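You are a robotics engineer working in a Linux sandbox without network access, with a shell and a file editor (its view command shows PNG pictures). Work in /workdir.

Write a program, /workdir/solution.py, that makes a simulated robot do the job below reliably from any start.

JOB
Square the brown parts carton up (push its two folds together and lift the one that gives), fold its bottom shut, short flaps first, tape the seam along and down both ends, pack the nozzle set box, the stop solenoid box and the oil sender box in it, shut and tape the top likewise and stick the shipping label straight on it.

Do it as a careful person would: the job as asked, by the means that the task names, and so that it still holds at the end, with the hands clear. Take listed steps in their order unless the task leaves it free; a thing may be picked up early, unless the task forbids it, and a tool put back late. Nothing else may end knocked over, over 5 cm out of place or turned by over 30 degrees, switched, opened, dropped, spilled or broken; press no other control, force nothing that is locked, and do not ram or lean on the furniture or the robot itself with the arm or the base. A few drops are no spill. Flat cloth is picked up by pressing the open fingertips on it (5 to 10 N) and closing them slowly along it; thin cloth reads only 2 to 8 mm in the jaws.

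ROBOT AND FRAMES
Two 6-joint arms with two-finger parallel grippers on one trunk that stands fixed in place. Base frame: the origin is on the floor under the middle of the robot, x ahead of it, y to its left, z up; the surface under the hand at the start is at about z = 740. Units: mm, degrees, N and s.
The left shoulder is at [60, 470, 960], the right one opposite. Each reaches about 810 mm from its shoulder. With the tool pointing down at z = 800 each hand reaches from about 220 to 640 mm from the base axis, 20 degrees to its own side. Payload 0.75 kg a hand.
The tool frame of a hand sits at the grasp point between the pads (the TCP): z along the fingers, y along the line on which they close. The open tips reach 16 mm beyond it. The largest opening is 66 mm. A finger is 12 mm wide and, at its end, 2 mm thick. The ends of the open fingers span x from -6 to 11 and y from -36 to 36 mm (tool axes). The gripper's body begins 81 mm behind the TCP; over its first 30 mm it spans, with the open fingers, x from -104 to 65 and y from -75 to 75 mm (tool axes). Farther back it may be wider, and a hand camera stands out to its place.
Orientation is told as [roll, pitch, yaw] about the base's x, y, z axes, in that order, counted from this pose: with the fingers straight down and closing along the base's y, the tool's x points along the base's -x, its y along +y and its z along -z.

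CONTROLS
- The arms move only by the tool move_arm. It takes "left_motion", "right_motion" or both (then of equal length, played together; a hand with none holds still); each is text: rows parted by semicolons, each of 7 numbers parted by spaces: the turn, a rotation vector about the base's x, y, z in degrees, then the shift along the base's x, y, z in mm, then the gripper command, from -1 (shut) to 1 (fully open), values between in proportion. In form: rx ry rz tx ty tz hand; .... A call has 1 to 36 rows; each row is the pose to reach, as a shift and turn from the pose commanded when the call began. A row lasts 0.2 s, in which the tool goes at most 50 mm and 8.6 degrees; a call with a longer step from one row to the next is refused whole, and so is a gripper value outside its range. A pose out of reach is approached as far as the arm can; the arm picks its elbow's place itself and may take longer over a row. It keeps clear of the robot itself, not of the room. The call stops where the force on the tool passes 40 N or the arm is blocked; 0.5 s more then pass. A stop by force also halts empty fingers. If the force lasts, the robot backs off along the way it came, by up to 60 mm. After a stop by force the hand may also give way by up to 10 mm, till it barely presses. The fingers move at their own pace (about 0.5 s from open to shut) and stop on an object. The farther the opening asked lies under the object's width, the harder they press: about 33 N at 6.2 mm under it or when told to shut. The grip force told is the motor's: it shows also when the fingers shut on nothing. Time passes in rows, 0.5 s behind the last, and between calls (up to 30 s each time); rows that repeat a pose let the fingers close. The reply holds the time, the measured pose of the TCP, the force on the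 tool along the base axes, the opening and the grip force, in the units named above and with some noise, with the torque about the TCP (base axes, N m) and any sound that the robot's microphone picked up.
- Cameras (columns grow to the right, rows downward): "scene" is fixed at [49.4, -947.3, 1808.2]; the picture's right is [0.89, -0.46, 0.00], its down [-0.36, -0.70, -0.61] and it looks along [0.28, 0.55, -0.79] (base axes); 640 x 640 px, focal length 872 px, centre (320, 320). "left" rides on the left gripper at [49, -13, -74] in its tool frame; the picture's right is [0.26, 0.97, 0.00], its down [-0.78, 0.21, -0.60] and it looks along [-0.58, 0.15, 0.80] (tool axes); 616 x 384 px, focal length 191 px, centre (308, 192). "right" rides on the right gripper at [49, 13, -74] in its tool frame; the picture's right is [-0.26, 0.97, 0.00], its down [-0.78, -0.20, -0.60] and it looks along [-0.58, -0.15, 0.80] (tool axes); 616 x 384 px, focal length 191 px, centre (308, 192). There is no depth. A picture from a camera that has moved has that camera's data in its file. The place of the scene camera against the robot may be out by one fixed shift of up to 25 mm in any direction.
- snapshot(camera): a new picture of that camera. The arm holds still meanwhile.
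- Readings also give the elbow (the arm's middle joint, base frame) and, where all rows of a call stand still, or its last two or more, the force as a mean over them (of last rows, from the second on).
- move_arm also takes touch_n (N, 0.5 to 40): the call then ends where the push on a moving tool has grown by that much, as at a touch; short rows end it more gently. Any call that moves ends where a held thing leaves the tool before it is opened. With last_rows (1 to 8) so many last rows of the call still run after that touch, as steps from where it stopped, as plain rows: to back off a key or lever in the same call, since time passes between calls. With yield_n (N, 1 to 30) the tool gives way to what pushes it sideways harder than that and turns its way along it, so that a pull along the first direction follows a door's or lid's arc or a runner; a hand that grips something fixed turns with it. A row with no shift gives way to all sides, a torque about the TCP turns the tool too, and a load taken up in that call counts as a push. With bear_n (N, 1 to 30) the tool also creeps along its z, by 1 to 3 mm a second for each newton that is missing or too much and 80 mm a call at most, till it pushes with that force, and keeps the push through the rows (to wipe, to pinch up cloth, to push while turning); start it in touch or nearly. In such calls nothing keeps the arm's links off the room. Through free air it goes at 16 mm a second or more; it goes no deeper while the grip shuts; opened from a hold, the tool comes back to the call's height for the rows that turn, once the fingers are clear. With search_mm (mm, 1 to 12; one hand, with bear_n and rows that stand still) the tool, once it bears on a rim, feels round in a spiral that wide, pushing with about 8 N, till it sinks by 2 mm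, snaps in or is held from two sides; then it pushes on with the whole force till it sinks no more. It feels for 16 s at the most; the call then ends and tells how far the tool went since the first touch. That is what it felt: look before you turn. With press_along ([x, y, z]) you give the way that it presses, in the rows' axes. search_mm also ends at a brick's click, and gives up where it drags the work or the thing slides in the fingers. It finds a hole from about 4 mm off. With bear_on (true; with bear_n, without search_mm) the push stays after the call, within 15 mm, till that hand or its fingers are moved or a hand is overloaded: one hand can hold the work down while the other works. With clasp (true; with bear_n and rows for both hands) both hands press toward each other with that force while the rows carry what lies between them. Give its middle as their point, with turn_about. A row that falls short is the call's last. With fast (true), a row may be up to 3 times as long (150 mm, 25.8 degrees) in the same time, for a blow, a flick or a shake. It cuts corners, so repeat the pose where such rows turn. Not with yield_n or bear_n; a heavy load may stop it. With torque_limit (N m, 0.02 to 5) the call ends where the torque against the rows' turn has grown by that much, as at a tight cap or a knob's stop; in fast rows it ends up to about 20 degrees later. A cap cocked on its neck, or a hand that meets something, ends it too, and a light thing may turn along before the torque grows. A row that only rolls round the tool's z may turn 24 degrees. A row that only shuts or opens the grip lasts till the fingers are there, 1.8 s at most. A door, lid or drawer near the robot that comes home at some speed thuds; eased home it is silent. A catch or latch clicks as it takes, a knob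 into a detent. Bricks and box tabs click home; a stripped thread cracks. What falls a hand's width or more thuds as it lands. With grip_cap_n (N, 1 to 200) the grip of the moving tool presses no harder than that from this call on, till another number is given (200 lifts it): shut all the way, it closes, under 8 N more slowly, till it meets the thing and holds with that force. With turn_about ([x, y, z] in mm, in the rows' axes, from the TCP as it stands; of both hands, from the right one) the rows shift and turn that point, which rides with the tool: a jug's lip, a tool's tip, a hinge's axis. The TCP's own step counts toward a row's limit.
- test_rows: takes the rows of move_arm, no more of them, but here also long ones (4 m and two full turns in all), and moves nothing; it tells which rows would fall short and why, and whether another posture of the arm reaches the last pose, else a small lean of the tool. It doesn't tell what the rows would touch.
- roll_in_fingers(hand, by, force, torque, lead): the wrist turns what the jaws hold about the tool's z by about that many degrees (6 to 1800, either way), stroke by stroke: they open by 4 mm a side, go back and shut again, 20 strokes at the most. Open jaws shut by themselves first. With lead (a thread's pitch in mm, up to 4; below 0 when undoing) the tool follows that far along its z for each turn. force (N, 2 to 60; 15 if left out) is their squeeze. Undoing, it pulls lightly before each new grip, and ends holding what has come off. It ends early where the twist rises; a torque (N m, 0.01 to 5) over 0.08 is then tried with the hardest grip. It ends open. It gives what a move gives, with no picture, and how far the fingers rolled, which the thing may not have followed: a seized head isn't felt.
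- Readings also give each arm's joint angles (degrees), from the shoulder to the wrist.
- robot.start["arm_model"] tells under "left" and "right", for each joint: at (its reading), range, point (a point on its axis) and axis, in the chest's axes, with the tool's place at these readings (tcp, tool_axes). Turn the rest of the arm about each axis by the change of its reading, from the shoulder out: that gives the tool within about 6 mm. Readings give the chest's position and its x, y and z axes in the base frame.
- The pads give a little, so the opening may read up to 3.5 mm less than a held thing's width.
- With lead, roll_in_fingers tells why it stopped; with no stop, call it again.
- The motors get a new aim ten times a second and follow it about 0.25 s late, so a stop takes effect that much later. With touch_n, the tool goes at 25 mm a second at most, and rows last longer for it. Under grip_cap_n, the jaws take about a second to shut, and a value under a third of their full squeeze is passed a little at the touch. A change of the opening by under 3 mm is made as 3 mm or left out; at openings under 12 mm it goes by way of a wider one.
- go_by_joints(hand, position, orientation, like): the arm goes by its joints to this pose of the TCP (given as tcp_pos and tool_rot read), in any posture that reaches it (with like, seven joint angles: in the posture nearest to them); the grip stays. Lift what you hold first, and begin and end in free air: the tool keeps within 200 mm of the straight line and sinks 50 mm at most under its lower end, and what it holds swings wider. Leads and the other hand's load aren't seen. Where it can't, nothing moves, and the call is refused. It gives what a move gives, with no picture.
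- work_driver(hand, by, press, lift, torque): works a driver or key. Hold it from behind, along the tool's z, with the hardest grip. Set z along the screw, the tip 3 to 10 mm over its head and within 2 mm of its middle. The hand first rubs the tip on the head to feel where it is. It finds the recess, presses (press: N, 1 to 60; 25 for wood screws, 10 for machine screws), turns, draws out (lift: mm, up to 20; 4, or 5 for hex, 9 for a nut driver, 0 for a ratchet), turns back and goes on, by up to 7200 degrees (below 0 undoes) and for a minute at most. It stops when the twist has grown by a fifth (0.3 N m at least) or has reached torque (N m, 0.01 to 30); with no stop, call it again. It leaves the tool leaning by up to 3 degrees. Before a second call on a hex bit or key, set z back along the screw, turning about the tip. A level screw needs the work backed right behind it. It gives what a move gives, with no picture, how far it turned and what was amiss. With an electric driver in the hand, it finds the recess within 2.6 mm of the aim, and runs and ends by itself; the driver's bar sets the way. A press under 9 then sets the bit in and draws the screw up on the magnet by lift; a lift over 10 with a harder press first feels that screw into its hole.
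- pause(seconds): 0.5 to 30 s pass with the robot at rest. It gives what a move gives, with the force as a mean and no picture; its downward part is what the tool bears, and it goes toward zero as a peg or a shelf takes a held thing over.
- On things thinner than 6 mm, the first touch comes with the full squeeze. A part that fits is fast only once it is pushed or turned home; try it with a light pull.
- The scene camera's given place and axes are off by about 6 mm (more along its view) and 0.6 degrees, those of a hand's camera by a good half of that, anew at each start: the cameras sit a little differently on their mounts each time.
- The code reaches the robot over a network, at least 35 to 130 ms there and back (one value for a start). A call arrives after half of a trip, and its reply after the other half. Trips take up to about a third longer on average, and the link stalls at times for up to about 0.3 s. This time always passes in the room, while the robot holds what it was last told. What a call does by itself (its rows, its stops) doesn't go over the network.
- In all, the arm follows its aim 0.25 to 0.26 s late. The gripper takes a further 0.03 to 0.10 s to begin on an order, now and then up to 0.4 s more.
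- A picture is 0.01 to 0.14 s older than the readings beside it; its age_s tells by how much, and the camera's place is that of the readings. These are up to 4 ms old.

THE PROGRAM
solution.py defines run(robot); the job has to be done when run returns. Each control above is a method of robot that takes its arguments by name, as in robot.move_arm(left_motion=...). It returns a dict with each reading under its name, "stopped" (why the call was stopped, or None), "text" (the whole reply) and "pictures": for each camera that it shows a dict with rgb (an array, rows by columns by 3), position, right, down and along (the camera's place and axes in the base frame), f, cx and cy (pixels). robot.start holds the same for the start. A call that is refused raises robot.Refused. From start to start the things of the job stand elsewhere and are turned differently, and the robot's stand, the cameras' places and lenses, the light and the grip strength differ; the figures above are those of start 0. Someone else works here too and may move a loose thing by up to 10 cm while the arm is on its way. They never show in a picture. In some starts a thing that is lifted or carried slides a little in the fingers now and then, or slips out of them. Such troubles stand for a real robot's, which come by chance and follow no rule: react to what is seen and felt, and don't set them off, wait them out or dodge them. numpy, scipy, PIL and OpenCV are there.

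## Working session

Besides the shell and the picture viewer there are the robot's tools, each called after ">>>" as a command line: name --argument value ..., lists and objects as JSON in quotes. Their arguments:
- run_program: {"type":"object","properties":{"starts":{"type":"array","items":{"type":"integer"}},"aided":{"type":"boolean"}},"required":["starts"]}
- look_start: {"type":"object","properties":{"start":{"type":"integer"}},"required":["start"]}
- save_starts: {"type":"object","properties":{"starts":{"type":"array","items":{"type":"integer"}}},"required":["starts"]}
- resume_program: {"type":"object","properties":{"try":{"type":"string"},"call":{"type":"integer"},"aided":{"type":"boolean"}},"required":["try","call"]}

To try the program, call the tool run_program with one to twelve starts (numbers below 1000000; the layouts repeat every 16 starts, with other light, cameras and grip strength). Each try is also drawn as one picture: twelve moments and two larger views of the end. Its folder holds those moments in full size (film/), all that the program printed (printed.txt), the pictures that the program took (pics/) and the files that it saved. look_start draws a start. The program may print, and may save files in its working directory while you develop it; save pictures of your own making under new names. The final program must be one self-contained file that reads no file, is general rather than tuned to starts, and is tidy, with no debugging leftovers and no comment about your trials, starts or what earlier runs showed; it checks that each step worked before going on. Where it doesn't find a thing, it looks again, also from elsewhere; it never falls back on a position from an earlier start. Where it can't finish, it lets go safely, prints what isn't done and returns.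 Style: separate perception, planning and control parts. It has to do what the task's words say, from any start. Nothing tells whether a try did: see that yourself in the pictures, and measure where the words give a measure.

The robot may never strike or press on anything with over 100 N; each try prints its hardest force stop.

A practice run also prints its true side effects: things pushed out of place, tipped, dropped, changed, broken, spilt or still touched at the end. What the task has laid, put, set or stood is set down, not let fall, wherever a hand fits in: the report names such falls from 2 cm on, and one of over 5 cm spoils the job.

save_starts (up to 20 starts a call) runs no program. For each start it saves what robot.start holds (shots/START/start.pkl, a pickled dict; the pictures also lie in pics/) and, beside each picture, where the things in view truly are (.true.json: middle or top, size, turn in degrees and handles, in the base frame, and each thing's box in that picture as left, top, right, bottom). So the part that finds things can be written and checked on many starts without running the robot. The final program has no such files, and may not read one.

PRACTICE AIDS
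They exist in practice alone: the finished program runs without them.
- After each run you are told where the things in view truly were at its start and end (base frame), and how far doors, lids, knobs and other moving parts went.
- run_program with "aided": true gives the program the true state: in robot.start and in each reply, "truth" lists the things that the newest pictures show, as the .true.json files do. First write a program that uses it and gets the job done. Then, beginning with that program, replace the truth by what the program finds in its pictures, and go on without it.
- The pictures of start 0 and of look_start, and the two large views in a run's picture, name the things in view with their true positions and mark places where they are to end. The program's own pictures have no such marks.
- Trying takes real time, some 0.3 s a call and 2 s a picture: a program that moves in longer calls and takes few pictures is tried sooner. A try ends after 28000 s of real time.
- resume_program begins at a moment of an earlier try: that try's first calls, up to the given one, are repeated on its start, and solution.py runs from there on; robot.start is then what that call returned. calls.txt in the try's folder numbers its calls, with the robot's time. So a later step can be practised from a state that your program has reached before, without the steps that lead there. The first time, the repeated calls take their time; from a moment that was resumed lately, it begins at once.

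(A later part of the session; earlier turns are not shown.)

View /workdir/runs/160_start128/film.png

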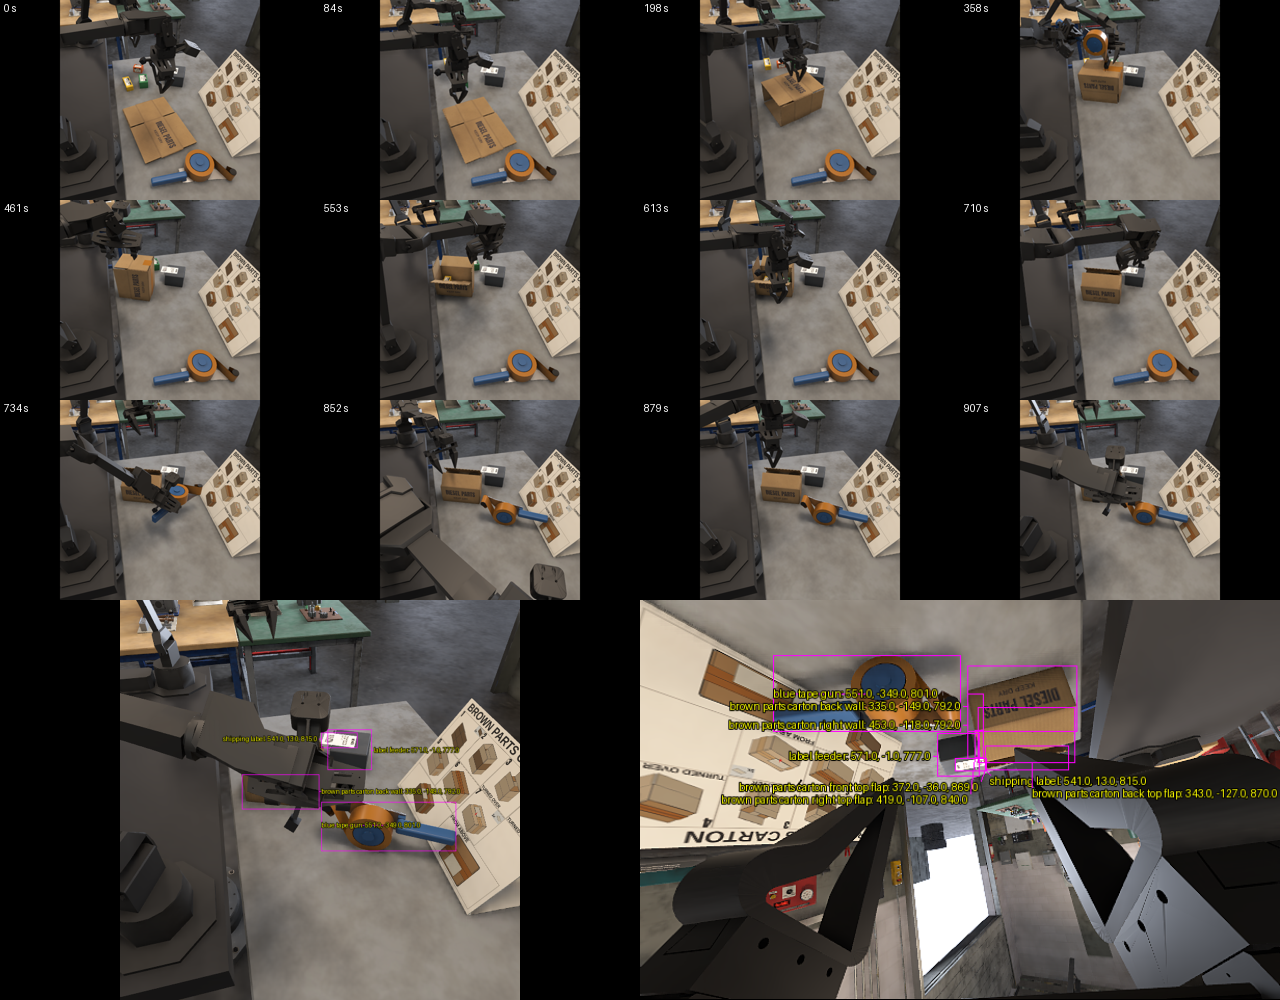

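```bash
cd /workdir; cat src/job.py
```

```text
# ======================================================================================
# The job: getting about and looking, which every step needs
# ======================================================================================

class Unfinished(Exception):
    """The job can't go on."""


def attempts(failure, count=3):
    """Counts the tries at a step, which leaves the loop once it is seen to have worked."""
    yield from range(count)
    raise Unfinished(failure)


class Worker:
    """The robot, and what it knows of the bench."""

    def __init__(self, robot):
        self.rig = Rig(robot)
        self.left, self.right = self.rig.left, self.rig.right
        self.eyes, self.poses, self.doubted = None, {}, set()
        self.taping_place = self.packing_place = self.gun_home = None
        self.tube = self.tipped = self.standing = None
        self.top = UPRIGHT_TOP
        self.put_down = None

    @property
    def mouth(self):
        return on_bench(self.standing, self.top)

    @property
    def clear_level(self):
        """The height at which the fingertips pass over everything."""
        return self.top + FLAP + 45

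    def room(self, but, standing=None):
        """What a hand that goes for this thing has to keep clear of, now or once the carton stands somewhere."""
        standing = self.standing if standing is None else standing
        if standing is None:
            return room_of(self.poses, *(name for name in self.poses if name != but))
        others = (name for name in self.poses if name not in (but, CARTON))
        return room_of(self.poses, *others) + [standing_obstacle(standing)]

    def both(self, pose_of, frame, *steps, **options):
        """Both hands go through poses that mirror each other."""
        self.rig.move(**{hand: [pose_of(frame, hand, *step) for step in steps] for hand in HANDS}, **options)

    def rise(self, *hands):
        low = {hand: raised(hand, self.rig.arms[hand].goal, self.clear_level) for hand in hands
               if self.rig.arms[hand].goal[0][2] < self.clear_level - 5}
        if low:
            step = min(map(lifting_step, low, low.values())) if self.put_down else 40
            self.rig.move(step=step, free=True, **low)

    def hop(self, **poses):
        """Up, across and down to the given poses. A hand that is not named goes to its rest; None keeps it still."""
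        poses = {hand: pose for hand, pose in {**REST, **poses}.items() if pose is not None}
        moving = {hand: pose for hand, pose in poses.items()
                  if steps_needed(self.rig.arms[hand].goal, pose, 8, 3) > 1 or pose is not REST[hand]}
        for _ in range(2):
            self.rise(*moving)
            if not moving or self.rig.travel(**{hand: raised(hand, pose, self.clear_level) for hand, pose in moving.items()}):
                break
        low = {hand: pose for hand, pose in moving.items() if pose[0][2] < self.clear_level}
        if low:
            self.rig.move(free=True, **low)

    def check_grip(self, hand, width):
        if not -12 < self.rig.arms[hand].width - width < 11:
            raise Mishap(f"the {hand} hand doesn't hold what it should")

    def lower(self, *hands):
        """Lowers a load till it touches down."""
        self.rig.move(step=5, touch_n=10, **{hand: lifted(self.rig.arms[hand].goal, -130) for hand in hands})

    def let_go(self):
        """Puts down what is held, opens the hands and draws them back along the fingers."""
        with contextlib.suppress(Mishap):
            if self.put_down:
                self.put_down()
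        self.put_down = None
        for hand, arm in self.rig.arms.items():
            with contextlib.suppress(Mishap):
                self.rig.move(dwell=2, grip_cap_n=200, **{hand: (None, None, min(FULL_OPENING, arm.width + 16))})
                if arm.p[2] < self.clear_level + 60:
                    back = within_reach(hand, arm.p - 110 * arm.R[:, 2] + 10 * Z, arm.R)
                    self.rig.move(step=20, free=True, **{hand: (back, arm.R)})

    @contextlib.contextmanager
    def careful(self):
        """After a mishap the hands let go safely, so that the step can look and try again."""
        try:
            yield
        except Mishap:
            self.let_go()
        self.put_down = None

    def pictures(self, *cameras):
        return [self.eyes.picture(shot) for shot in self.rig.shoot(*cameras)]

    def view(self, **poses):
        with self.careful():
            self.hop(**{hand: raised(hand, pose, self.clear_level) for hand, pose in poses.items()})

    def look(self, target, finder, skew=0.0):
        """Looks at a place from more and more sides till the finder gives something."""
        pictures = []
        for variant in range(3):
            self.view(**side_views(vec(*target), variant, skew))
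            pictures += self.pictures(*HANDS, "scene")
            found = finder(pictures)
            if found is not None:
                return found
        return None

    def overview(self, variant):
        shots = []
        for i, poses in enumerate(survey_poses(variant)):
            self.view(**poses)
            shots += self.rig.shoot(*HANDS, *["scene"] * (i % 4 == 0))
        return shots

    def screened(self, pictures, name):
        """The pictures without what the feeder and the standing carton may hide of a thing."""
        parts = on_table([(None, FEEDER)], *self.poses[LABEL])
        if self.standing is not None:
            parts += standing_carton(self.top)(self.standing)
        level = max(solid[:, 2].max() for _, solid in MODELS[name](self.poses[name]))
        return [picture.hide([solid for _, solid in parts], level) for picture in pictures]

    def locate(self, name, finder=None):
        """Finds a thing on the table near where it was last seen, else anywhere."""
        last, finder = self.poses[name], finder or FINDERS[name]
        pose = self.look((*last[:2], TABLE), lambda pictures: finder(self.screened(pictures, name), around(last, 180)))
        for variant in attempts(f"the {name} is nowhere to be seen"):
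            if pose is None:
                pose = finder(self.screened(map(self.eyes.picture, self.overview(variant)), name))
            if pose is not None:
                self.poses[name] = pose[:3]
                return pose

    def glance(self, name, *hands):
        """The thing's pose as seen from where the hands hover; None unless it has hardly changed."""
        last = self.poses[name]
        pose = sure(Fit(MODELS[name], last, (8, 8, 5), self.screened(self.pictures(*hands, "scene"), name)), 0.4)
        return pose if pose is not None and near(pose, last, 15, 12) else None

    def confirm(self, name, *hands):
        """Makes sure that nobody has moved a thing. One that had to be looked for just now is taken to be there."""
        pose = self.glance(name, *hands)
        if pose is None and name not in self.doubted:
            self.doubted.add(name)
            raise Mishap(f"the {name} has been moved")
        self.doubted.discard(name)
        return self.poses[name] if pose is None else pose

    def sees_standing(self, top, guesses):
        """The hands look from opposite corners, so that each sees one short flap against the table."""
        found = self.look((*guesses[0][:2], top - 50), lambda pictures: find_standing_carton(pictures, top, guesses), 48)
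        if found is not None:
            self.top, self.standing = top, found
        return found is not None

    def see_carton(self, place=None, flaps=None):
        """Finds the standing carton, which may have gone to a place, and each flap to an angle. Gives their angles."""
        places = [self.standing[:3]] + [place] * (place is not None)
        before = self.standing[3:].clip(None, 90)
        angles = product(*map(set, zip(before, before if flaps is None else flaps)))
        guesses = [vec(*where, *some) for where in places for some in angles]
        if not self.sees_standing(self.top, guesses):
            raise Unfinished("the carton isn't standing where it should")
        return self.standing[3:]


def survey(worker):
    """Finds everything, calibrates the arms and cameras on it, and chooses where to work."""
    for variant in range(3):
        shots = worker.overview(variant)
        eyes = worker.eyes = Eyes(shots)
        eyes.calibrate(shots, [(flat_carton, spot_flat_carton([eyes.picture(shot) for shot in shots]))])
        found = find_everything([eyes.picture(shot) for shot in shots])
        if CARTON in found:
            fit = eyes.calibrate(shots, [(MODELS[name], pose) for name, pose in found.items()])
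            worker.poses.update(zip(found, fit.values.reshape(-1, 3)))
            if len(worker.poses) == len(FINDERS) and fit.agreement > 0.75:
                for hand, arm in worker.rig.arms.items():
                    arm.correct(eyes.offsets[hand])
                worker.taping_place, worker.packing_place = taping_place(worker.poses), packing_place(worker.poses)
                return
    raise Unfinished("not all things are seen clearly")


# ======================================================================================
# The job: picking things up and setting them down
# ======================================================================================

def take_box(worker, name, hold):
    hand, rig = hold.hand, worker.rig
    worker.hop(**{hand: raised(hand, box_grip(name, worker.poses[name], hold, 85), 0)})
    pose = worker.poses[name] = worker.confirm(name, hand)
    rig.settle(**{hand: box_grip(name, pose, hold, 35)})
    rig.move(step=12, **{hand: box_grip(name, pose, hold)})
    if norm(rig.arms[hand].lag()) > 9:
        raise Mishap(f"a finger has landed on the {name}")
    rig.move(dwell=3, **{hand: (None, None, 0)})
    worker.check_grip(hand, BOXES[name][2])
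    worker.put_down = functools.partial(return_box, worker, name, hold)


def set_box_down(worker, name, spot, hold):
    hand, level, move = hold.hand, hold._replace(roll=0), worker.rig.move
    move(step=15, **{hand: box_grip(name, spot, level, lift=10, opening=0)})
    move(step=5, **{hand: box_grip(name, spot, level, lift=-4, opening=0)})
    move(dwell=2, **{hand: box_grip(name, spot, level, lift=-1)})
    worker.poses[name], worker.put_down = spot, None
    move(step=20, free=True, **{hand: raised(hand, box_grip(name, spot, level, 85), 0)})


def lift_box(worker, hand, pose):
    worker.rig.move(step=min(15, lifting_step(hand, pose)), free=True, **{hand: pose})


def return_box(worker, name, hold):
    """Takes a box back to where it was picked up, or failing that lowers it where it is."""
    worker.check_grip(hold.hand, BOXES[name][2])
    try:
        worker.hop(**{hold.hand: box_grip(name, worker.poses[name], hold._replace(roll=0), lift=40, opening=0)})
        set_box_down(worker, name, worker.poses[name], hold)
    except Mishap:
        worker.lower(hold.hand)


def move_box(worker, name, spot_cost):
    """Carries a box to the spot on the table that costs least."""
    for _ in attempts(f"the {name} can't be moved", 6):
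        room = worker.room(name)
        hold, spot = plan_carry(name, worker.poses[name], room, spot_cost)
        with worker.careful():
            take_box(worker, name, hold)
            way = carrying_way(name, worker.poses[name], spot, hold, room)
            lift_box(worker, hold.hand, way[0])
            worker.rig.move(step=25, free=True, **{hold.hand: way[1:]})
            worker.check_grip(hold.hand, BOXES[name][2])
            set_box_down(worker, name, spot, hold)
        if near(worker.locate(name), spot, 20, 180) and hold.hand == "left":
            return


def grab_gun(worker):
    """Picks the gun up by its handle."""
    move, arm = worker.rig.move, worker.right
    worker.hop(right=gun_grip(handy(worker.poses[GUN]), 130))
    pose = worker.poses[GUN] = worker.confirm(GUN, "right")
    if worker.gun_home is None:
        worker.gun_home = pose
    move(right=gun_grip(handy(pose), 45), step=15, free=True)
    worker.rig.settle(right=gun_grip(handy(pose), 45))
    move(right=gun_grip(handy(pose)), step=10, free=True)
    move(right=(None, None, 0), dwell=5)
    worker.check_grip("right", GUN_HANDLE_WIDTH)
    worker.put_down = functools.partial(lay_gun, worker, pose)
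    move(right=(arm.p + 150 * Z, None), step=15, free=True)


def carry_gun(worker, *poses):
    """The gun is heavy, so it goes slowly."""
    for pose in poses:
        worker.rig.travel(right=pose, pace=0.6)
        worker.check_grip("right", GUN_HANDLE_WIDTH)


def set_gun_down(worker, spot):
    move, arm, pose = worker.rig.move, worker.right, handy(spot)
    carry_gun(worker, gun_grip(pose, lift=150, opening=0))
    move(right=gun_grip(pose, lift=40, opening=0), step=15, free=True)
    worker.check_grip("right", GUN_HANDLE_WIDTH)
    move(right=gun_grip(pose, lift=-4, opening=0), step=5)
    move(right=(None, None, 50), dwell=3)
    worker.poses[GUN], worker.put_down = pose, None
    move(right=(arm.p + 15 * Z, None), step=10)
    move(right=(arm.p + 130 * Z, None), step=20, free=True)


def lay_gun(worker, spot):
    worker.check_grip("right", GUN_HANDLE_WIDTH)
    worker.hop(right=gun_grip(handy(spot), lift=150, opening=0))
    set_gun_down(worker, spot)


def hang_gun(worker, side):
    """Lifts the gun by the end of its handle in a light grip, in which it swings down."""
    rig, pose = worker.rig, worker.poses[GUN]
    grip = functools.partial(tail_grip, pose, side, tail_lean(pose, side, worker.room(GUN)))
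    worker.hop(right=grip(110))
    rig.move(right=grip(45), step=15, free=True)
    rig.settle(right=grip(45))
    rig.move(right=grip(), step=10, free=True)
    rig.move(right=(None, None, 0), dwell=7, grip_cap_n=12)
    worker.check_grip("right", GUN_HANDLE_WIDTH + 5)
    rig.move(right=raised("right", worker.right.goal, HANGING_LEVEL), step=12, free=True)


def lay_hanging_gun(worker, spot):
    move, way = worker.rig.move, laying_way(spot)
    worker.rig.travel(right=raised("right", way[0], HANGING_LEVEL), pace=0.4)
    worker.check_grip("right", GUN_HANDLE_WIDTH)
    move(right=way, step=10)
    move(right=(None, None, 50), dwell=3, grip_cap_n=200)
    worker.poses[GUN] = spot
    move(right=(worker.right.p + 130 * Z, None), step=15, free=True)


def move_gun(worker, spot):
    """Sees to it that the gun lies at a spot and the right way up, however it has fallen."""
    for _ in attempts("the tape gun can't be put in its place", 7):
        seen = worker.locate(GUN, find_gun_either_way)
        pose, side = seen[:3], seen[3]
        if side > 0 and near(pose, spot, 30, 22):
            return
        with worker.careful():
            if side > 0 and is_handy(pose, worker.room(GUN)):
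                grab_gun(worker)
                lay_gun(worker, spot)
            else:
                hang_gun(worker, side)
                lay_hanging_gun(worker, spot)


def clear_space(worker, space):
< truncated lines 333-560 >
...er.standing[5:], HANDS), reverse=True):
        folder = functools.partial(side_folder, worker.mouth, hand)
        worker.rig.move(step=8, dwell=10, **{hand: [folder(*step) for step in ((-20, -10, 35), (-20, 46), *FOLDING_WAY)]})
        worker.rig.press(hand, folder(FOLDING_WAY[-1][0], 0), -Z, 10)


def fold_sides_singly(worker):
    """The right hand keeps both short flaps down till the first long one lies over them."""
    move = worker.rig.move
    left, right = (functools.partial(side_folder, worker.mouth, hand) for hand in HANDS)
    worker.hop(left=left(-90, 60, 35), right=right(42, 100, 22, FULL_OPENING))
    move(left=left(*LIFTING_WAY[0]), right=right(42, -16, 22, FULL_OPENING), step=12)
    move(left=[left(*step) for step in LIFTING_WAY[1:] + FOLDING_WAY], step=8)
    move(right=[right(42, 60), right(-90, 60, 35), right(*LIFTING_WAY[0])], step=25, free=True)
    move(right=[right(*step) for step in LIFTING_WAY[1:] + FOLDING_WAY], step=8, dwell=10)


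def fold_sides(worker):
    """Creases the long flaps over the short ones. They spring halfway back, and are held down for the tape."""
    for attempt in attempts("the long flaps don't fold", 4):
        with worker.careful():
            if worker.top == UPRIGHT_TOP:
                fold_sides_singly(worker)
            elif attempt and max(worker.standing[5:]) > 12:
                fold_sides_in_turn(worker)
            else:
                fold_sides_together(worker)
            worker.both(side_folder, worker.mouth, (40, 20), (25, 60), (0, 90), step=20, free=True)
        if min(worker.see_carton(flaps=(90, 90, 45, 45))[2:]) > 22:
            return


def spread_sides(worker):
    """Bends the long flaps outwards, to make room for a hand."""
    for _ in attempts("the long flaps don't stay open"):
        both = functools.partial(worker.both, side_folder, worker.mouth)
        with worker.careful():
            worker.hop(**{hand: side_folder(worker.mouth, hand, 18, 100) for hand in HANDS})
            both((18, 52), step=15, free=True)
            both((-10, 50), (-35, 37), (-48, 12), (-48, -3), (-44, -20), step=8, dwell=10)
            both((-40, 15), (-25, 55), (-15, 110), step=20, free=True)
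        if max(worker.see_carton(flaps=(0, 0, -60, -60))[2:]) < -45:
            return


# ======================================================================================
# The job: taping
# ======================================================================================

def take_gun(worker, aside):
    """Picks the gun up and sees how it sits in the hand."""
    grab_gun(worker)
    arm, pictures = worker.right, []
    for way, view in gun_showings(worker.mouth):
        worker.check_grip("right", GUN_HANDLE_WIDTH)
        worker.hop(left=view, right=None)
        carry_gun(worker, *way)
        pictures += [picture.relative_to(arm.p, arm.R) for picture in worker.pictures("left", "scene")]
    slip = find_held_gun(pictures)
    if slip is None:
        raise Mishap("the gun isn't seen in the hand")
    gun = HeldGun(slip, aside)
    worker.put_down = functools.partial(put_gun_down, worker, gun)
    if norm(slip[:3]) > 25 or norm(slip[3:]) > 12:
        raise Mishap("the gun sits badly in the hand")
    return gun


def roll(worker, gun, *steps, **options):
    worker.rig.move(right=[gun.rolling(worker.mouth, *step) for step in steps], **{"step": 5, "swing": 4, **options})
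    worker.check_grip("right", GUN_HANDLE_WIDTH)


def tape_far_end(worker, gun):
    """Up the far wall, pressing till the tape is heard to run. The left hand holds both flaps shut."""
    mouth, rig = worker.mouth, worker.rig
    rig.travel(left=seam_holder(mouth, -30, 85))
    rig.move(left=seam_holder(mouth, -30, 50), free=True)
    rig.move(left=seam_holder(mouth, -30, 5), step=8)
    rig.press("left", seam_holder(mouth, -30, 0), -Z, 14)
    roll(worker, gun, (140, 40, 10), (130, -40, 10), step=25, free=True)
    rig.sounds.clear()
    for along in (74, 66, 58):
        roll(worker, gun, (100, -40, 10), (along, -40, 10), (along, -18, 10), (78, -12, 10))
        if rig.sounds[-1:] == ["rip"]:
            break
    rig.sounds[:] = itertools.dropwhile(lambda sound: sound != "rip", rig.sounds)


def tape_far_half(worker, gun):
    """A hand that trails shows the roller to be caught behind the edge."""
    for berth in (0, 16, 30):
        roll(worker, gun, *over_far_edge(berth))
        if worker.right.lag() @ worker.mouth.x > -11:
            break
    roll(worker, gun, (25, -3, 0))


def tape_near_half(worker, gun):
    """The left hand makes way and presses beside the tape; the gun leans over and goes on along the seam."""
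    mouth, rig = worker.mouth, worker.rig
    rig.move(left=[seam_holder(mouth, -35, 15), seam_holder(mouth, -70, 70)], step=15, free=True)
    rig.move(left=[edge_holder(mouth, 150, 70), edge_holder(mouth, 100, 50), edge_holder(mouth, 45, 30)], free=True)
    rig.press("left", edge_holder(mouth, 45, 0), -Z, 14)
    over = gun.through_straight_wrist(mouth, 25, 36)
    rig.move(right=[gun.rolling(mouth, 25, 36, 0), gun.rolling(mouth, 25, 36, -15), over[0]], step=20, swing=5, free=True)
    rig.move(right=over[1:], step=45, swing=8.1, free=True)
    roll(worker, gun, (32, 22, -55), step=20, free=True)
    roll(worker, gun, *ALONG_NEAR_HALF)


def tape_near_end(worker, gun):
    """Feels for the near wall, rolls down it and cuts the tape. A roller that is caught under the flaps starts again lower."""
    mouth, rig = worker.mouth, worker.rig
    way = ROUND_NEAR_EDGE
    for height in (-8, -20):
        roll(worker, gun, *way, (NEAR_WALL - 10, height, NEAR_LEAN), step=3)
        along = NEAR_WALL + rig.press("right", gun.rolling(mouth, NEAR_WALL, height, NEAR_LEAN), mouth.x, 10, 22)
        roll(worker, gun, (along, height - 15, NEAR_LEAN), step=4)
        if worker.right.lag() @ Z > -6:
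            break
        way = (along, height, NEAR_LEAN), (NEAR_WALL - 10, height + 4, NEAR_LEAN)
    roll(worker, gun, *cutting_way(along, height - 15), step=4, swing=3)
    roll(worker, gun, (-145, 70, -30), step=20, free=True)
    rig.move(left=edge_holder(mouth, 75, 60), step=20, free=True)


def put_gun_down(worker, gun):
    """Turns the wrist back, if it is turned over, and lays the gun where it was taken from."""
    mouth, move, arm = worker.mouth, worker.rig.move, worker.right
    worker.check_grip("right", GUN_HANDLE_WIDTH)
    worker.hop(right=None)
    low = 70 - mouth.local(arm.p + arm.R @ gun.roller)[2]
    if low > 10:
        move(right=lifted(arm.goal, low), step=20, free=True)
    if arm.joints[4] < 0:
        over = gun.through_straight_wrist(mouth, -20, 80)
        move(right=over[-1], step=30, swing=5, free=True)
        move(right=over[-2::-1], step=45, swing=8.1, free=True)
        move(right=gun.rolling(mouth, -20, 80, 0), free=True)
    worker.check_grip("right", GUN_HANDLE_WIDTH)
    carry_gun(worker, gun.beside(mouth, mouth.origin[2] + 80), gun.beside(mouth))
    set_gun_down(worker, worker.poses[GUN])


def is_taped(worker):
    pictures = []
    for poses in tape_views(worker.mouth):
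        with worker.careful():
            worker.hop(**poses)
        pictures += worker.pictures(*HANDS, "scene")
        if tape_is_whole(pictures, worker.mouth):
            return True
    return False


def tape_seam(worker):
    """The strip has to look whole, and to have been heard to be cut only once. After a bad one the gun aims aside."""
    asides = [0, 8, -8, 0, 12, -12]
    for _ in attempts("the tape doesn't cover the seam and both ends", len(asides)):
        restore_place(worker)
        worker.locate(GUN)
        with worker.careful():
            gun = take_gun(worker, asides[0])
            for stretch in (tape_far_end, tape_far_half, tape_near_half, tape_near_end, put_gun_down):
                stretch(worker, gun)
            del asides[0]
        if GUN not in worker.doubted:
            move_gun(worker, worker.poses[GUN])
        if min(worker.see_carton(flaps=SHUT)[2:]) > 65 and worker.rig.sounds.count("snap") < 2 and is_taped(worker):
            return


def return_gun(worker):
    move_gun(worker, worker.gun_home)


# ======================================================================================
# The job: packing
# ======================================================================================

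def lower_into_carton(worker, name, hold):
    move, width = worker.rig.move, BOXES[name][2]
    inside = functools.partial(in_carton, name, worker.mouth, hold)
    lift_box(worker, "left", box_grip(name, worker.poses[name], hold, lift=40, opening=0))
    worker.check_grip("left", width)
    worker.hop(left=inside(190))
    worker.rig.settle(left=inside(150))
    worker.check_grip("left", width)
    if not move(left=[inside(45), inside(10)], step=5, touch_n=16) and worker.left.p[2] > inside(20)[0][2]:
        raise Mishap(f"the {name} meets something on its way in")
    move(left=inside(-4), step=5, dwell=1)
    worker.check_grip("left", width)
    move(left=inside(-2, width + 10), dwell=2)
    worker.put_down = None
    move(left=[inside(45, width + 10), inside(190, width + 10)], step=20, free=True)


def is_packed(worker, name):
    """Looks into the carton, and for the box elsewhere if it isn't seen there."""
    worker.see_carton()
    with worker.careful():
        worker.hop(left=inside_view(worker.mouth))
    if shows_through(worker.pictures("left", "scene"), worker.mouth, BOXES[name][0]):
        return True
    return (np.abs(worker.mouth.local(vec(*worker.locate(name)[:2], 0))[:2]) < (HALF_LENGTH, HALF_WIDTH)).all()


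def pack(name, worker):
    worker.locate(name)
    for _ in attempts(f"the {name} doesn't get into the carton", 5):
        room = worker.room(name)
        if packing_hold(name, worker.poses[name], room)[1] > 45:
            move_box(worker, name, lambda spot: 2 * packing_hold(name, spot, room)[1])
        hold, _ = packing_hold(name, worker.poses[name], room)
        with worker.careful():
            take_box(worker, name, hold)
            lower_into_carton(worker, name, hold)
        if is_packed(worker, name):
            del worker.poses[name]
            return


# ======================================================================================
# The job: the label
# ======================================================================================

def take_label(worker, hold):
    """Pinches the label's free corner and lifts it straight off the feeder."""
    rig = worker.rig
    watch = raised("right", side_views(vec(*worker.poses[LABEL][:2], TABLE))["right"], worker.clear_level)
    worker.hop(left=label_grip(worker.poses[LABEL], LABEL_LEVEL + 20, hold, 60, 30), right=watch)
    worker.confirm(LABEL, "right")
    grip = functools.partial(label_grip, worker.poses[LABEL], hold=hold)
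    rig.settle(left=grip(LABEL_LEVEL, back=30, opening=30))
    rig.move(left=grip(LABEL_LEVEL, opening=30), step=8, free=True)
    rig.settle(left=grip(LABEL_LEVEL, opening=30))
    rig.move(left=(None, None, 0), dwell=4)
    rig.move(left=grip(LABEL_LEVEL + 30), step=3, free=True)
    rig.move(left=grip(LABEL_LEVEL + 110), step=15, free=True)


def aim_label(worker, hold):
    """Holds the label over its place. Gives the pose to aim at for it to land there, however it sits in the fingers."""
    mouth, place = worker.mouth, label_place(worker.mouth)
    hover, pictures = label_grip(place, worker.top + 45, hold), []
    for view in held_label_views(mouth):
        worker.hop(left=None, right=view)
        if not pictures:
            worker.rig.move(left=[lifted(hover, 40), hover], step=25, free=True)
        worker.rig.settle(left=hover)
        pictures += worker.pictures("right", "scene")
        seen = find_held_label(pictures, place, worker.top + 45, hold.tilt) if len(pictures) > 2 else None
        if seen is not None:
            return corrected(place, seen)
    raise Mishap("the label isn't in the hand")


def press_label(worker, along, opening):
    worker.rig.move(right=label_presser(worker.mouth, along, 10, opening), free=True)
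    worker.rig.press("right", label_presser(worker.mouth, along, 0, opening), -Z, 6)


def lay_label(worker, aim, hold):
    """The right hand sticks the far half down, so that the left one can slip out from under the near corner."""
    rig, mouth = worker.rig, worker.mouth
    level = worker.top + label_rest(hold)
    rig.settle(left=label_grip(aim, worker.top + 38, hold))
    rig.move(left=label_grip(aim, level, hold), step=3, dwell=1)
    rig.travel(right=label_presser(mouth, 28, 70, 26))
    press_label(worker, 28, 26)
    rig.move(left=label_grip(aim, level + 3, hold, 0, 10), dwell=3)
    rig.move(left=label_grip(aim, level, hold, 50, 10), step=4)
    worker.hop(right=None)
    for along in (18, 6, -6, -18):
        rig.move(right=lifted(worker.right.goal, 18), step=10, free=True)
        press_label(worker, along, 48)
    rig.move(right=lifted(worker.right.goal, 40), step=10, free=True)


def stick_label(worker):
    for _ in attempts("the label doesn't get on to the carton", 4):
        hold = label_hold(worker.locate(LABEL))
        with worker.careful():
            take_label(worker, hold)
            lay_label(worker, aim_label(worker, hold), hold)
        worker.see_carton()
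        place = label_place(worker.mouth)
        seen = worker.look((*place[:2], worker.top), lambda pictures: find_stuck_label(pictures, place, worker.top))
        if seen is not None:
            if not near(seen, place, 25, 6):
                raise Unfinished("the label has gone on crooked")
            return


# ======================================================================================
# The job, step by step
# ======================================================================================

STEPS = [("find the things", survey),
         ("square the carton up", square_carton),
         ("stand it bottom up", stand_upturned),
         ("fold the bottom's short flaps", fold_ends),
         ("fold the bottom's long flaps", fold_sides),
         ("tape the bottom", tape_seam),
         ("tip the carton over", tip_over),
         ("stand it upright", stand_upright),
         ("open its top", spread_sides),
         *((f"pack the {name}", functools.partial(pack, name)) for name in BOXES),
         ("fold the top's short flaps", fold_ends),
         ("fold the top's long flaps", fold_sides),
         ("tape the top", tape_seam),
         ("stick the label on", stick_label),
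         ("put the tape gun back", return_gun)]


def run(robot):
    worker = Worker(robot)
    for index, (_, step) in enumerate(STEPS):
        try:
            step(worker)
        except Exception as trouble:
            worker.let_go()
            print(f"Stopped: {trouble}. Not done: " + "; ".join(title for title, _ in STEPS[index:]) + ".")
            break
    else:
        print("The carton is packed, taped and labelled.")
    with contextlib.suppress(Mishap):
        worker.hop()
```

```bash
cd /workdir; cat src/dev.py; cat dev/mk.sh
```

```text
# ---- dev only
import pickle, time
np.set_printoptions(precision=1,suppress=True,linewidth=150)
_LOG=open('log.txt','w')
def log(*a):
    _LOG.write(' '.join(str(x) for x in a)+'\n'); _LOG.flush()
def fm(v,k=0): return ','.join('%.*f'%(k,x) for x in v)
_N=[0]; TRUTH={}; _SHOTS=open('shots.pkl','wb')
_send0=Rig.send
def _send(s,rows,options):
    try: ok=_send0(s,rows,options)
    except Mishap as e:
        if 'refused' not in str(e):
            _N[0]+=1; log('  HIT#%d'%_N[0],str(s.reply['stopped'])[:110],*['%s p%s F%s q%s'%(h[0],fm(s.arms[h].p),fm(s.arms[h].force),fm(s.arms[h].joints)) for h in rows])
        raise
    _N[0]+=1
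    if not ok: log('  STOP#%d'%_N[0],str(s.reply['stopped'])[:70],[l[:160] for l in s.reply['text'].split('\n') if 'out of reach' in l])
    snd=[l for l in s.reply['text'].split('\n') if 'sound' in l.lower() or 'heard' in l.lower()]
    if snd: log('  SND#%d'%_N[0],' '.join(snd).replace('heard: ',''))
    return ok
Rig.send=_send
_aim0=Arm.aim; _W={}
def _aim(s,pose):
    c=_aim0(s,pose); q=s.goal_joints-s.offsets; sl=reach_left(s.name,*pose)
    if (sl<6 or (q<JOINT_RANGE[:,0]+1).any() or (q>JOINT_RANGE[:,1]-1).any()) and _W.get(s.name)!=_N[0]:
        _W[s.name]=_N[0]; log('  IKWARN#%d'%_N[0],s.name,q.round(),round(sl))
    return c
Arm.aim=_aim
def _shoot(s,*cams):
    arms={n:(a.joints-a.offsets,a.width) for n,a in s.arms.items()}; out=[]
    for c in cams:
        rep=s.robot.snapshot(camera=c); _N[0]+=1; d=rep['pictures'][c]; out.append(Shot(c,d,arms))
        T={t['name'].replace('brown parts ',''):t for t in rep.get('truth',[])}
        for t in T.values(): t['n']=_N[0]
        TRUTH.update(T)
        pickle.dump((_N[0],c,{**d,'rgb':cv2.imencode('.png',d['rgb'])[1]},arms,T),_SHOTS); _SHOTS.flush()
    return out
Rig.shoot=_shoot
def show(r,tag='',hands='lr'):
    o='#%d %s'%(_N[0],tag)
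    for a in r.arms.values():
        if a.name[0] in hands: o+=' |%s p%s e%s F%s w%.0f'%(a.name[0],fm(a.p),fm(-a.lag()),fm(a.force),a.width)
    log(o)
def truth(r,cam='scene'):
    if cam: r.shoot(cam)
    return {k:t for k,t in TRUTH.items() if t['n']>=_N[0]-(0 if cam else 2)}
def state(r,cam='scene',watch=('carton',)):
    T=truth(r,cam); o=[]
    for n,t in T.items():
        if 'now' in t and ('flap' in n and abs(t['now'])>2 or 'left wall' in n): o.append('%s=%.0f'%(''.join(w[0] for w in n.split()[1:]),t['now']))
    for n in watch:
        if n in T: o.append('%s(%d,%d,%d)y%dt%d'%(n.split()[-1].upper(),*T[n]['centre'],T[n]['yaw'],T[n]['tilt']))
    log('    ',' '.join(sorted(o))); return T

def dbg(s,tag='',cam='scene'):
    show(s.rig,tag); state(s.rig,cam)
def _wrap(cls,name,after=None,res=True):
    f=getattr(cls,name) if cls else globals()[name]
    def g(*a,**k):
        r=f(*a,**k)
        log('#%d'%_N[0],name,*[x.split()[0] if isinstance(x,str) else '%s/%d/%d/%d/%d'%(x[0][0],*x[1:]) for x in a if isinstance(x,(str,Hold))],*([fm(r) if isinstance(r,(np.ndarray,LabelHold)) else r] if res else []),after(r,*a) if after else ''); return r
    setattr(cls,name,g) if cls else globals().__setitem__(name,g)
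TN={CARTON:'carton',GUN:'blue tape gun',LABEL:'shipping label'}
def perr(name,p):
    t=TRUTH.get(TN.get(name,name))
    if t is None or p is None: return ''
    return 'err %s,%.0f'%(fm(p[:2]-t['centre'][:2]),wrap(p[2]-t['yaw']-90*(name==LABEL),180))+(' tilt%d'%t['tilt'] if name in BOXES and t['tilt']>3 else '')
import sys, types, traceback
_M=sys.modules['sol']=types.ModuleType('sol')
for _k,_c in list(globals().items()):
    if isinstance(_c,type) and _c.__module__==__name__: _c.__module__='sol'; setattr(_M,_k,_c)
def true_carton(s):
    if not TRUTH: return ''
    n=max(t['n'] for t in TRUTH.values()); T={k:t for k,t in TRUTH.items() if t['n']>=n-2}
    W={k.split()[1]:vec(*t['centre']) for k,t in T.items() if k.endswith('wall')}
    if 'carton' in T: W['front']=vec(*T['carton']['centre'])
    o=''
    if 'front' in W and 'back' in W: o='%s,%.0f'%(fm(((W['front']+W['back'])/2)[:2]),wrap(heading(W['front']-W['back'])+90,180))
    elif 'left' in W and 'right' in W: o='%s,%.0f'%(fm(((W['left']+W['right'])/2)[:2]),wrap(heading(W['left']-W['right']),180))
    side='bottom' if s.top>900 or s.standing is None else 'top'
    return 'true '+o+' '+' '.join(sorted('%s%.0f'%(k.split()[1][0] if 'flap' in k else 'w',t['now']) for k,t in T.items() if side+' flap' in k or k.endswith('left wall')))
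def boxes(s):
    m=s.mouth; return ' '.join('%s(%s)y%dt%d'%(n[:4],fm(m.local(vec(*TRUTH[n]['centre']))),wrap(TRUTH[n]['yaw']-m.yaw-90,180),TRUTH[n]['tilt']) for n in BOXES if n in TRUTH and TRUTH[n]['n']>_N[0]-4 and norm(m.local(vec(*TRUTH[n]['centre']))[:2])<120)
def label_truth(s):
    t=TRUTH.get('shipping label'); m=s.mouth
    return 'true %s y%.0f t%d'%(fm(m.local(vec(*t['centre']))),wrap(t['yaw']+90-m.yaw,180),t['tilt']) if t else ''
def roll_dbg(s,gun,step):
    m=s.mouth; a=s.right; T=truth(s.rig); g=T.get('blue tape gun'); o=''
    if g and 'handles' in g:
        c=m.local(vec(*g['centre'])); d=m.local(vec(*g['handles'][0]))-c
        lean=math.degrees(math.atan2(d[0],d[2]))+10.66; side=math.degrees(math.asin(d[1]/94.6))
        G=turn(X,-side)@np.column_stack([-Z,X,-Y])@turn(Z,-lean); o='true %s lean %.0f side %.0f'%(fm(c+G@GUN_ROLLER),lean,side)
    log('#%d'%_N[0],' roll',fm(step),'read',fm(m.local(a.p+a.R@gun.roller)),o,'F',fm(a.force@m.R),'C',fm(m.local(vec(*T['carton']['centre']))) if 'carton' in T else '')
def _mishap(s,text):
    Exception.__init__(s,text); log('  MISHAP#%d'%_N[0],text,'<',*['%s:%d'%(f.name,f.lineno) for f in traceback.extract_stack()[:-1] if f.name not in ('move','follow','send','g','_send','<lambda>')][-2:])
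Mishap.__init__=_mishap
_wrap(Worker,'locate',lambda r,s,n,*a:perr(n,r)); _wrap(Worker,'glance',lambda r,s,n,*h:perr(n,r))
_wrap(Worker,'sees_standing',lambda r,s,*a:(fm(s.standing) if r else 'NOT SEEN')+' '+true_carton(s),False)
_wrap(None,'see_tube',lambda r,s,*a:fm(s.tube)+' '+true_carton(s),False)
_wrap(None,'see_tipped',lambda r,s,*a:fm(s.tipped) if r else 'NOT SEEN',False)
_wrap(None,'plan_carry',lambda r,*a:'%s to %s'%(fm(a[1]),fm(r[1])),False)
_wrap(None,'take_box',lambda r,s,n,h:'w%.0f'%s.rig.arms[h.hand].width,False)
_wrap(None,'find_held_gun'); _wrap(None,'is_taped'); _wrap(None,'is_packed',lambda r,s,n:boxes(s)); _wrap(None,'label_hold')
_wrap(None,'aim_label',lambda r,s,h:fm(r-label_place(s.mouth))+' '+label_truth(s),False); _wrap(None,'find_stuck_label',lambda r,p,place,t:fm(r-place) if r is not None else None,False)
_press0=Rig.press
def _press(s,hand,pose,way,lag,most=25.0):
    d=_press0(s,hand,pose,way,lag,most)
    if lag>=10: log('#%d'%_N[0],'press',hand[0],'lag%d depth%.0f F%.0f'%(lag,d,-s.arms[hand].force@way))
    return d
Rig.press=_press
class Stop(Exception): pass
def trace(w,cams=('scene',),info=None,n=999):
    """snapshot and log after every call, in the mouth's frame"""
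    send=Rig.send; left=[n]
    def g(s,rows,options):
        try: return send(s,rows,options)
        finally:
            m=w.mouth if w.standing is not None else Frame((0,0,0),0); k=_N[0]; s.shoot(*cams)
            fn=[f for f in traceback.extract_stack() if f.name not in ('move','follow','send','g','_send','_press','press','travel','settle','both','roll','hop','rise')][-1]
            log('#%d'%k,fn.name[:8],*['%s p%s e%s F%s w%.0f'%(h[0],fm(m.local(a.p)),fm(-a.lag()@m.R),fm(a.force@m.R),a.width) for h,a in s.arms.items() if h in rows],info(w) if info else true_carton(w))
            left[0]-=1
            if left[0]<=0: Rig.send=send; raise Unfinished('trace over')
    Rig.send=g
def gun_truth(w):
    g=TRUTH.get('blue tape gun'); m=w.mouth
    if not g or 'handles' not in g or g['n']<_N[0]-1: return ''
    c=m.local(vec(*g['centre'])); d=m.local(vec(*g['handles'][0]))-c
    lean=math.degrees(math.atan2(d[0],d[2]))+10.66; side=math.degrees(math.asin(d[1]/94.6))
    G=turn(X,-side)@np.column_stack([-Z,X,-Y])@turn(Z,-lean); return 'roller %s l%.0f s%.0f'%(fm(c+G@GUN_ROLLER),lean,side)
def drive(robot,resume=None,last=99,hook=None,only=None):
    w=Worker(robot); first=0
    if resume:
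        run,first=resume; d=pickle.load(open('/workdir/runs/%s/ck%d.pkl'%(run,first),'rb'))
        _N[0]=d.pop('_N'); w.__dict__.update(d); w.rig.robot=robot; w.rig.reply=robot.start; w.rig.sounds=[]
    if hook: hook(w)
    steps=STEPS
    if only: steps=(steps*3)[:first]+[(f.__name__,f) for f in only]
    for i in range(first,len(steps)+1):
        w.put_down=None; w.rig.robot=None; rep=w.rig.reply; w.rig.reply=None
        pickle.dump({**w.__dict__,'_N':_N[0]},open('ck%d.pkl'%i,'wb')); w.rig.robot=robot; w.rig.reply=rep
        log('== ck%d @%d t=%s'%(i,_N[0],rep.get('t')),getattr(steps[i][1],'__name__','pack') if i<len(steps) else 'END')
        if i>last or i==len(steps): break
        try: steps[i][1](w)
        except (Unfinished,Mishap) as e: log('UNFINISHED',e); break
        except Exception: log(traceback.format_exc()[-900:]); break
        if i==0: log('#',*[n[:3]+' '+fm(p)+' '+perr(n,p)+' |' for n,p in w.poses.items()],fm(w.taping_place),fm(w.packing_place))
        if i==15: log('#',label_truth(w))
        if i==16: w.hop()
    return w
_travel0=Rig.travel
def _travel(s,left=None,right=None,pace=1.0):
    for h,e in (('left',left),('right',right)):
        if e is None: continue
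        a=s.arms[h].goal_joints; b=easy_joints(h,e[0],e[1]); z=[forward_kinematics(h,a+(b-a)*k/12)[0][2] for k in range(13)]
        if min(z)<min(z[0],z[-1])-22 or b[4]<-45: log('  DIP',h[0],fm(a),'>',fm(b),'%d/%d/%d'%(z[0],min(z),z[-1]),[f.name for f in traceback.extract_stack() if f.name not in ('hop','view','_travel','g','look')][-1])
    return _travel0(s,left,right,pace)
Rig.travel=_travel
def auto_resume(robot,*cands):
    t=robot.start['t']; best=None
    for run,k in cands:
        m=re.search(r'== ck%d @(\d+) t=([\d.]+)'%k,open('/workdir/runs/%s/log.txt'%run).read()); d=abs(float(m[2])+0.8-t)
        if best is None or d<best[0]: best=(d,run,k)
    log('resume',best); return best[1:]
def edge_trace(pics=True):
    """after each roll or press of the gun: lag, true roller, sounds"""
    global roll
    roll0=roll
    def roll(w,gun,*steps,**o):
        n=len(w.rig.sounds); roll0(w,gun,*steps,**o)
        if o.get('free'): return
        if pics: w.rig.shoot('scene')
        g=gun_truth(w).split()
        log('  ROLL %s lag %s > %s %s'%(fm(steps[-1][:2]),fm((w.right.lag()@w.mouth.R)[::2]),g[1]+g[2] if g else '',''.join(x[0].upper() for x in w.rig.sounds[n:])))
#!/bin/bash
# build an experiment: stdin is appended to the libs
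cd /workdir; cat src/geo.py src/things.py src/see.py src/plan.py src/ctl.py $(ls src/job.py 2>/dev/null) src/dev.py "$@" - > solution.py; python3 -m py_compile solution.py
```

```bash
cd /workdir; sed -n '/ck14/,$p' runs/160_start128/log.txt | cut -c1-200; echo ------; sed -n '/ck14/,/ck15/p' runs/160_start129/log.txt | cut -c1-200
```

```text
== ck14 @423 t=710.3 tape_seam
#427 locate tape 463,-586,-2 err 4,0,1
#431 glance tape right 463,-585,-3 err 4,1,-0
#446 find_held_gun -0,2,2,0,1,-0 
#450 press l lag14 depth14 F18
  SND#453 rip
#460 press l lag14 depth14 F15
  SND#461 snap, rip
  SND#462 rip
#467 press r lag10 depth12 F9
  STOP#477 stopped in row 10 (right hand): the held thing left the tool; the comm []
  SND#477 thud
  MISHAP#477 the right hand doesn't hold what it should < carry_gun:1994 check_grip:1795
  MISHAP#477 the right hand doesn't hold what it should < put_gun_down:2412 check_grip:1795
UNFINISHED the tape gun is nowhere to be seen
------
== ck14 @558 t=960.1 tape_seam
#562 locate tape 532,-514,344 err 2,-4,1
#566 glance tape right 533,-514,343 err 3,-4,0
  STOP#574 stopped in row 10 (right hand): the held thing left the tool; the comm []
  MISHAP#574 the right hand doesn't hold what it should < take_gun:2336 check_grip:1795
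  MISHAP#574 the right hand doesn't hold what it should < lay_gun:2010 check_grip:1795
#582 locate tape 489,-535,2,1 err 1,-4,1
#586 glance tape right 490,-535,1 err 2,-4,0
#608 locate tape 538,-508,345,1 err 3,-4,1
#612 sees_standing 357,-68,-20,83,83,44,41 true 354,-64,-17 b37 f43 l88 r88 w87
#616 locate tape 538,-508,344 err 3,-4,0
#620 glance tape right 538,-508,344 err 3,-4,-0
#638 find_held_gun 1,3,3,-1,3,-1 
#642 press l lag14 depth14 F18
  SND#644 rip, rip
#651 press l lag14 depth14 F18
  SND#655 snap
#657 press r lag10 depth10 F12
#679 locate tape 551,-507,344,1 err 2,-4,0
#683 sees_standing 360,-46,-29,80,79,76,94 true 358,-43,-27 b37 f43 l88 r88 w87
#694 is_taped False 
  DIP l 90,10,101,-38,62,87 > 38,36,61,35,80,94 957/926/961 hold_at_place
#706 sees_standing 351,-63,-20,75,82,66,96 true 348,-58,-17 b37 f43 l88 r88 w87
#710 locate tape 551,-507,345 err 2,-4,1
#714 glance tape right 551,-507,344 err 2,-4,-0
#732 find_held_gun -2,3,3,-1,1,-1 
#736 press l lag14 depth14 F19
  SND#738 rip, rip
  SND#739 rip, rip, rip
  SND#740 rip
#743 press l lag14 depth14 F16
  SND#747 rip, rip, rip, rip
  SND#748 rip
  SND#750 rip
#751 press r lag10 depth21 F10
  SND#752 rip
  SND#753 snap
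  STOP#759 None ["right hand out of reach, approached as far as the arm can: row 3 (row 3: the arm can't take that pose from this posture; short by 10.0 mm and 4.0 degrees)"]
#773 locate tape 560,-504,345,1 err 2,-4,1
#777 sees_standing 351,-61,-20,84,120,89,121 true 348,-59,-17 b90 f90 l90 r90 w87
#788 is_taped True 
== ck15 @788 t=1360.0 stick_label
```

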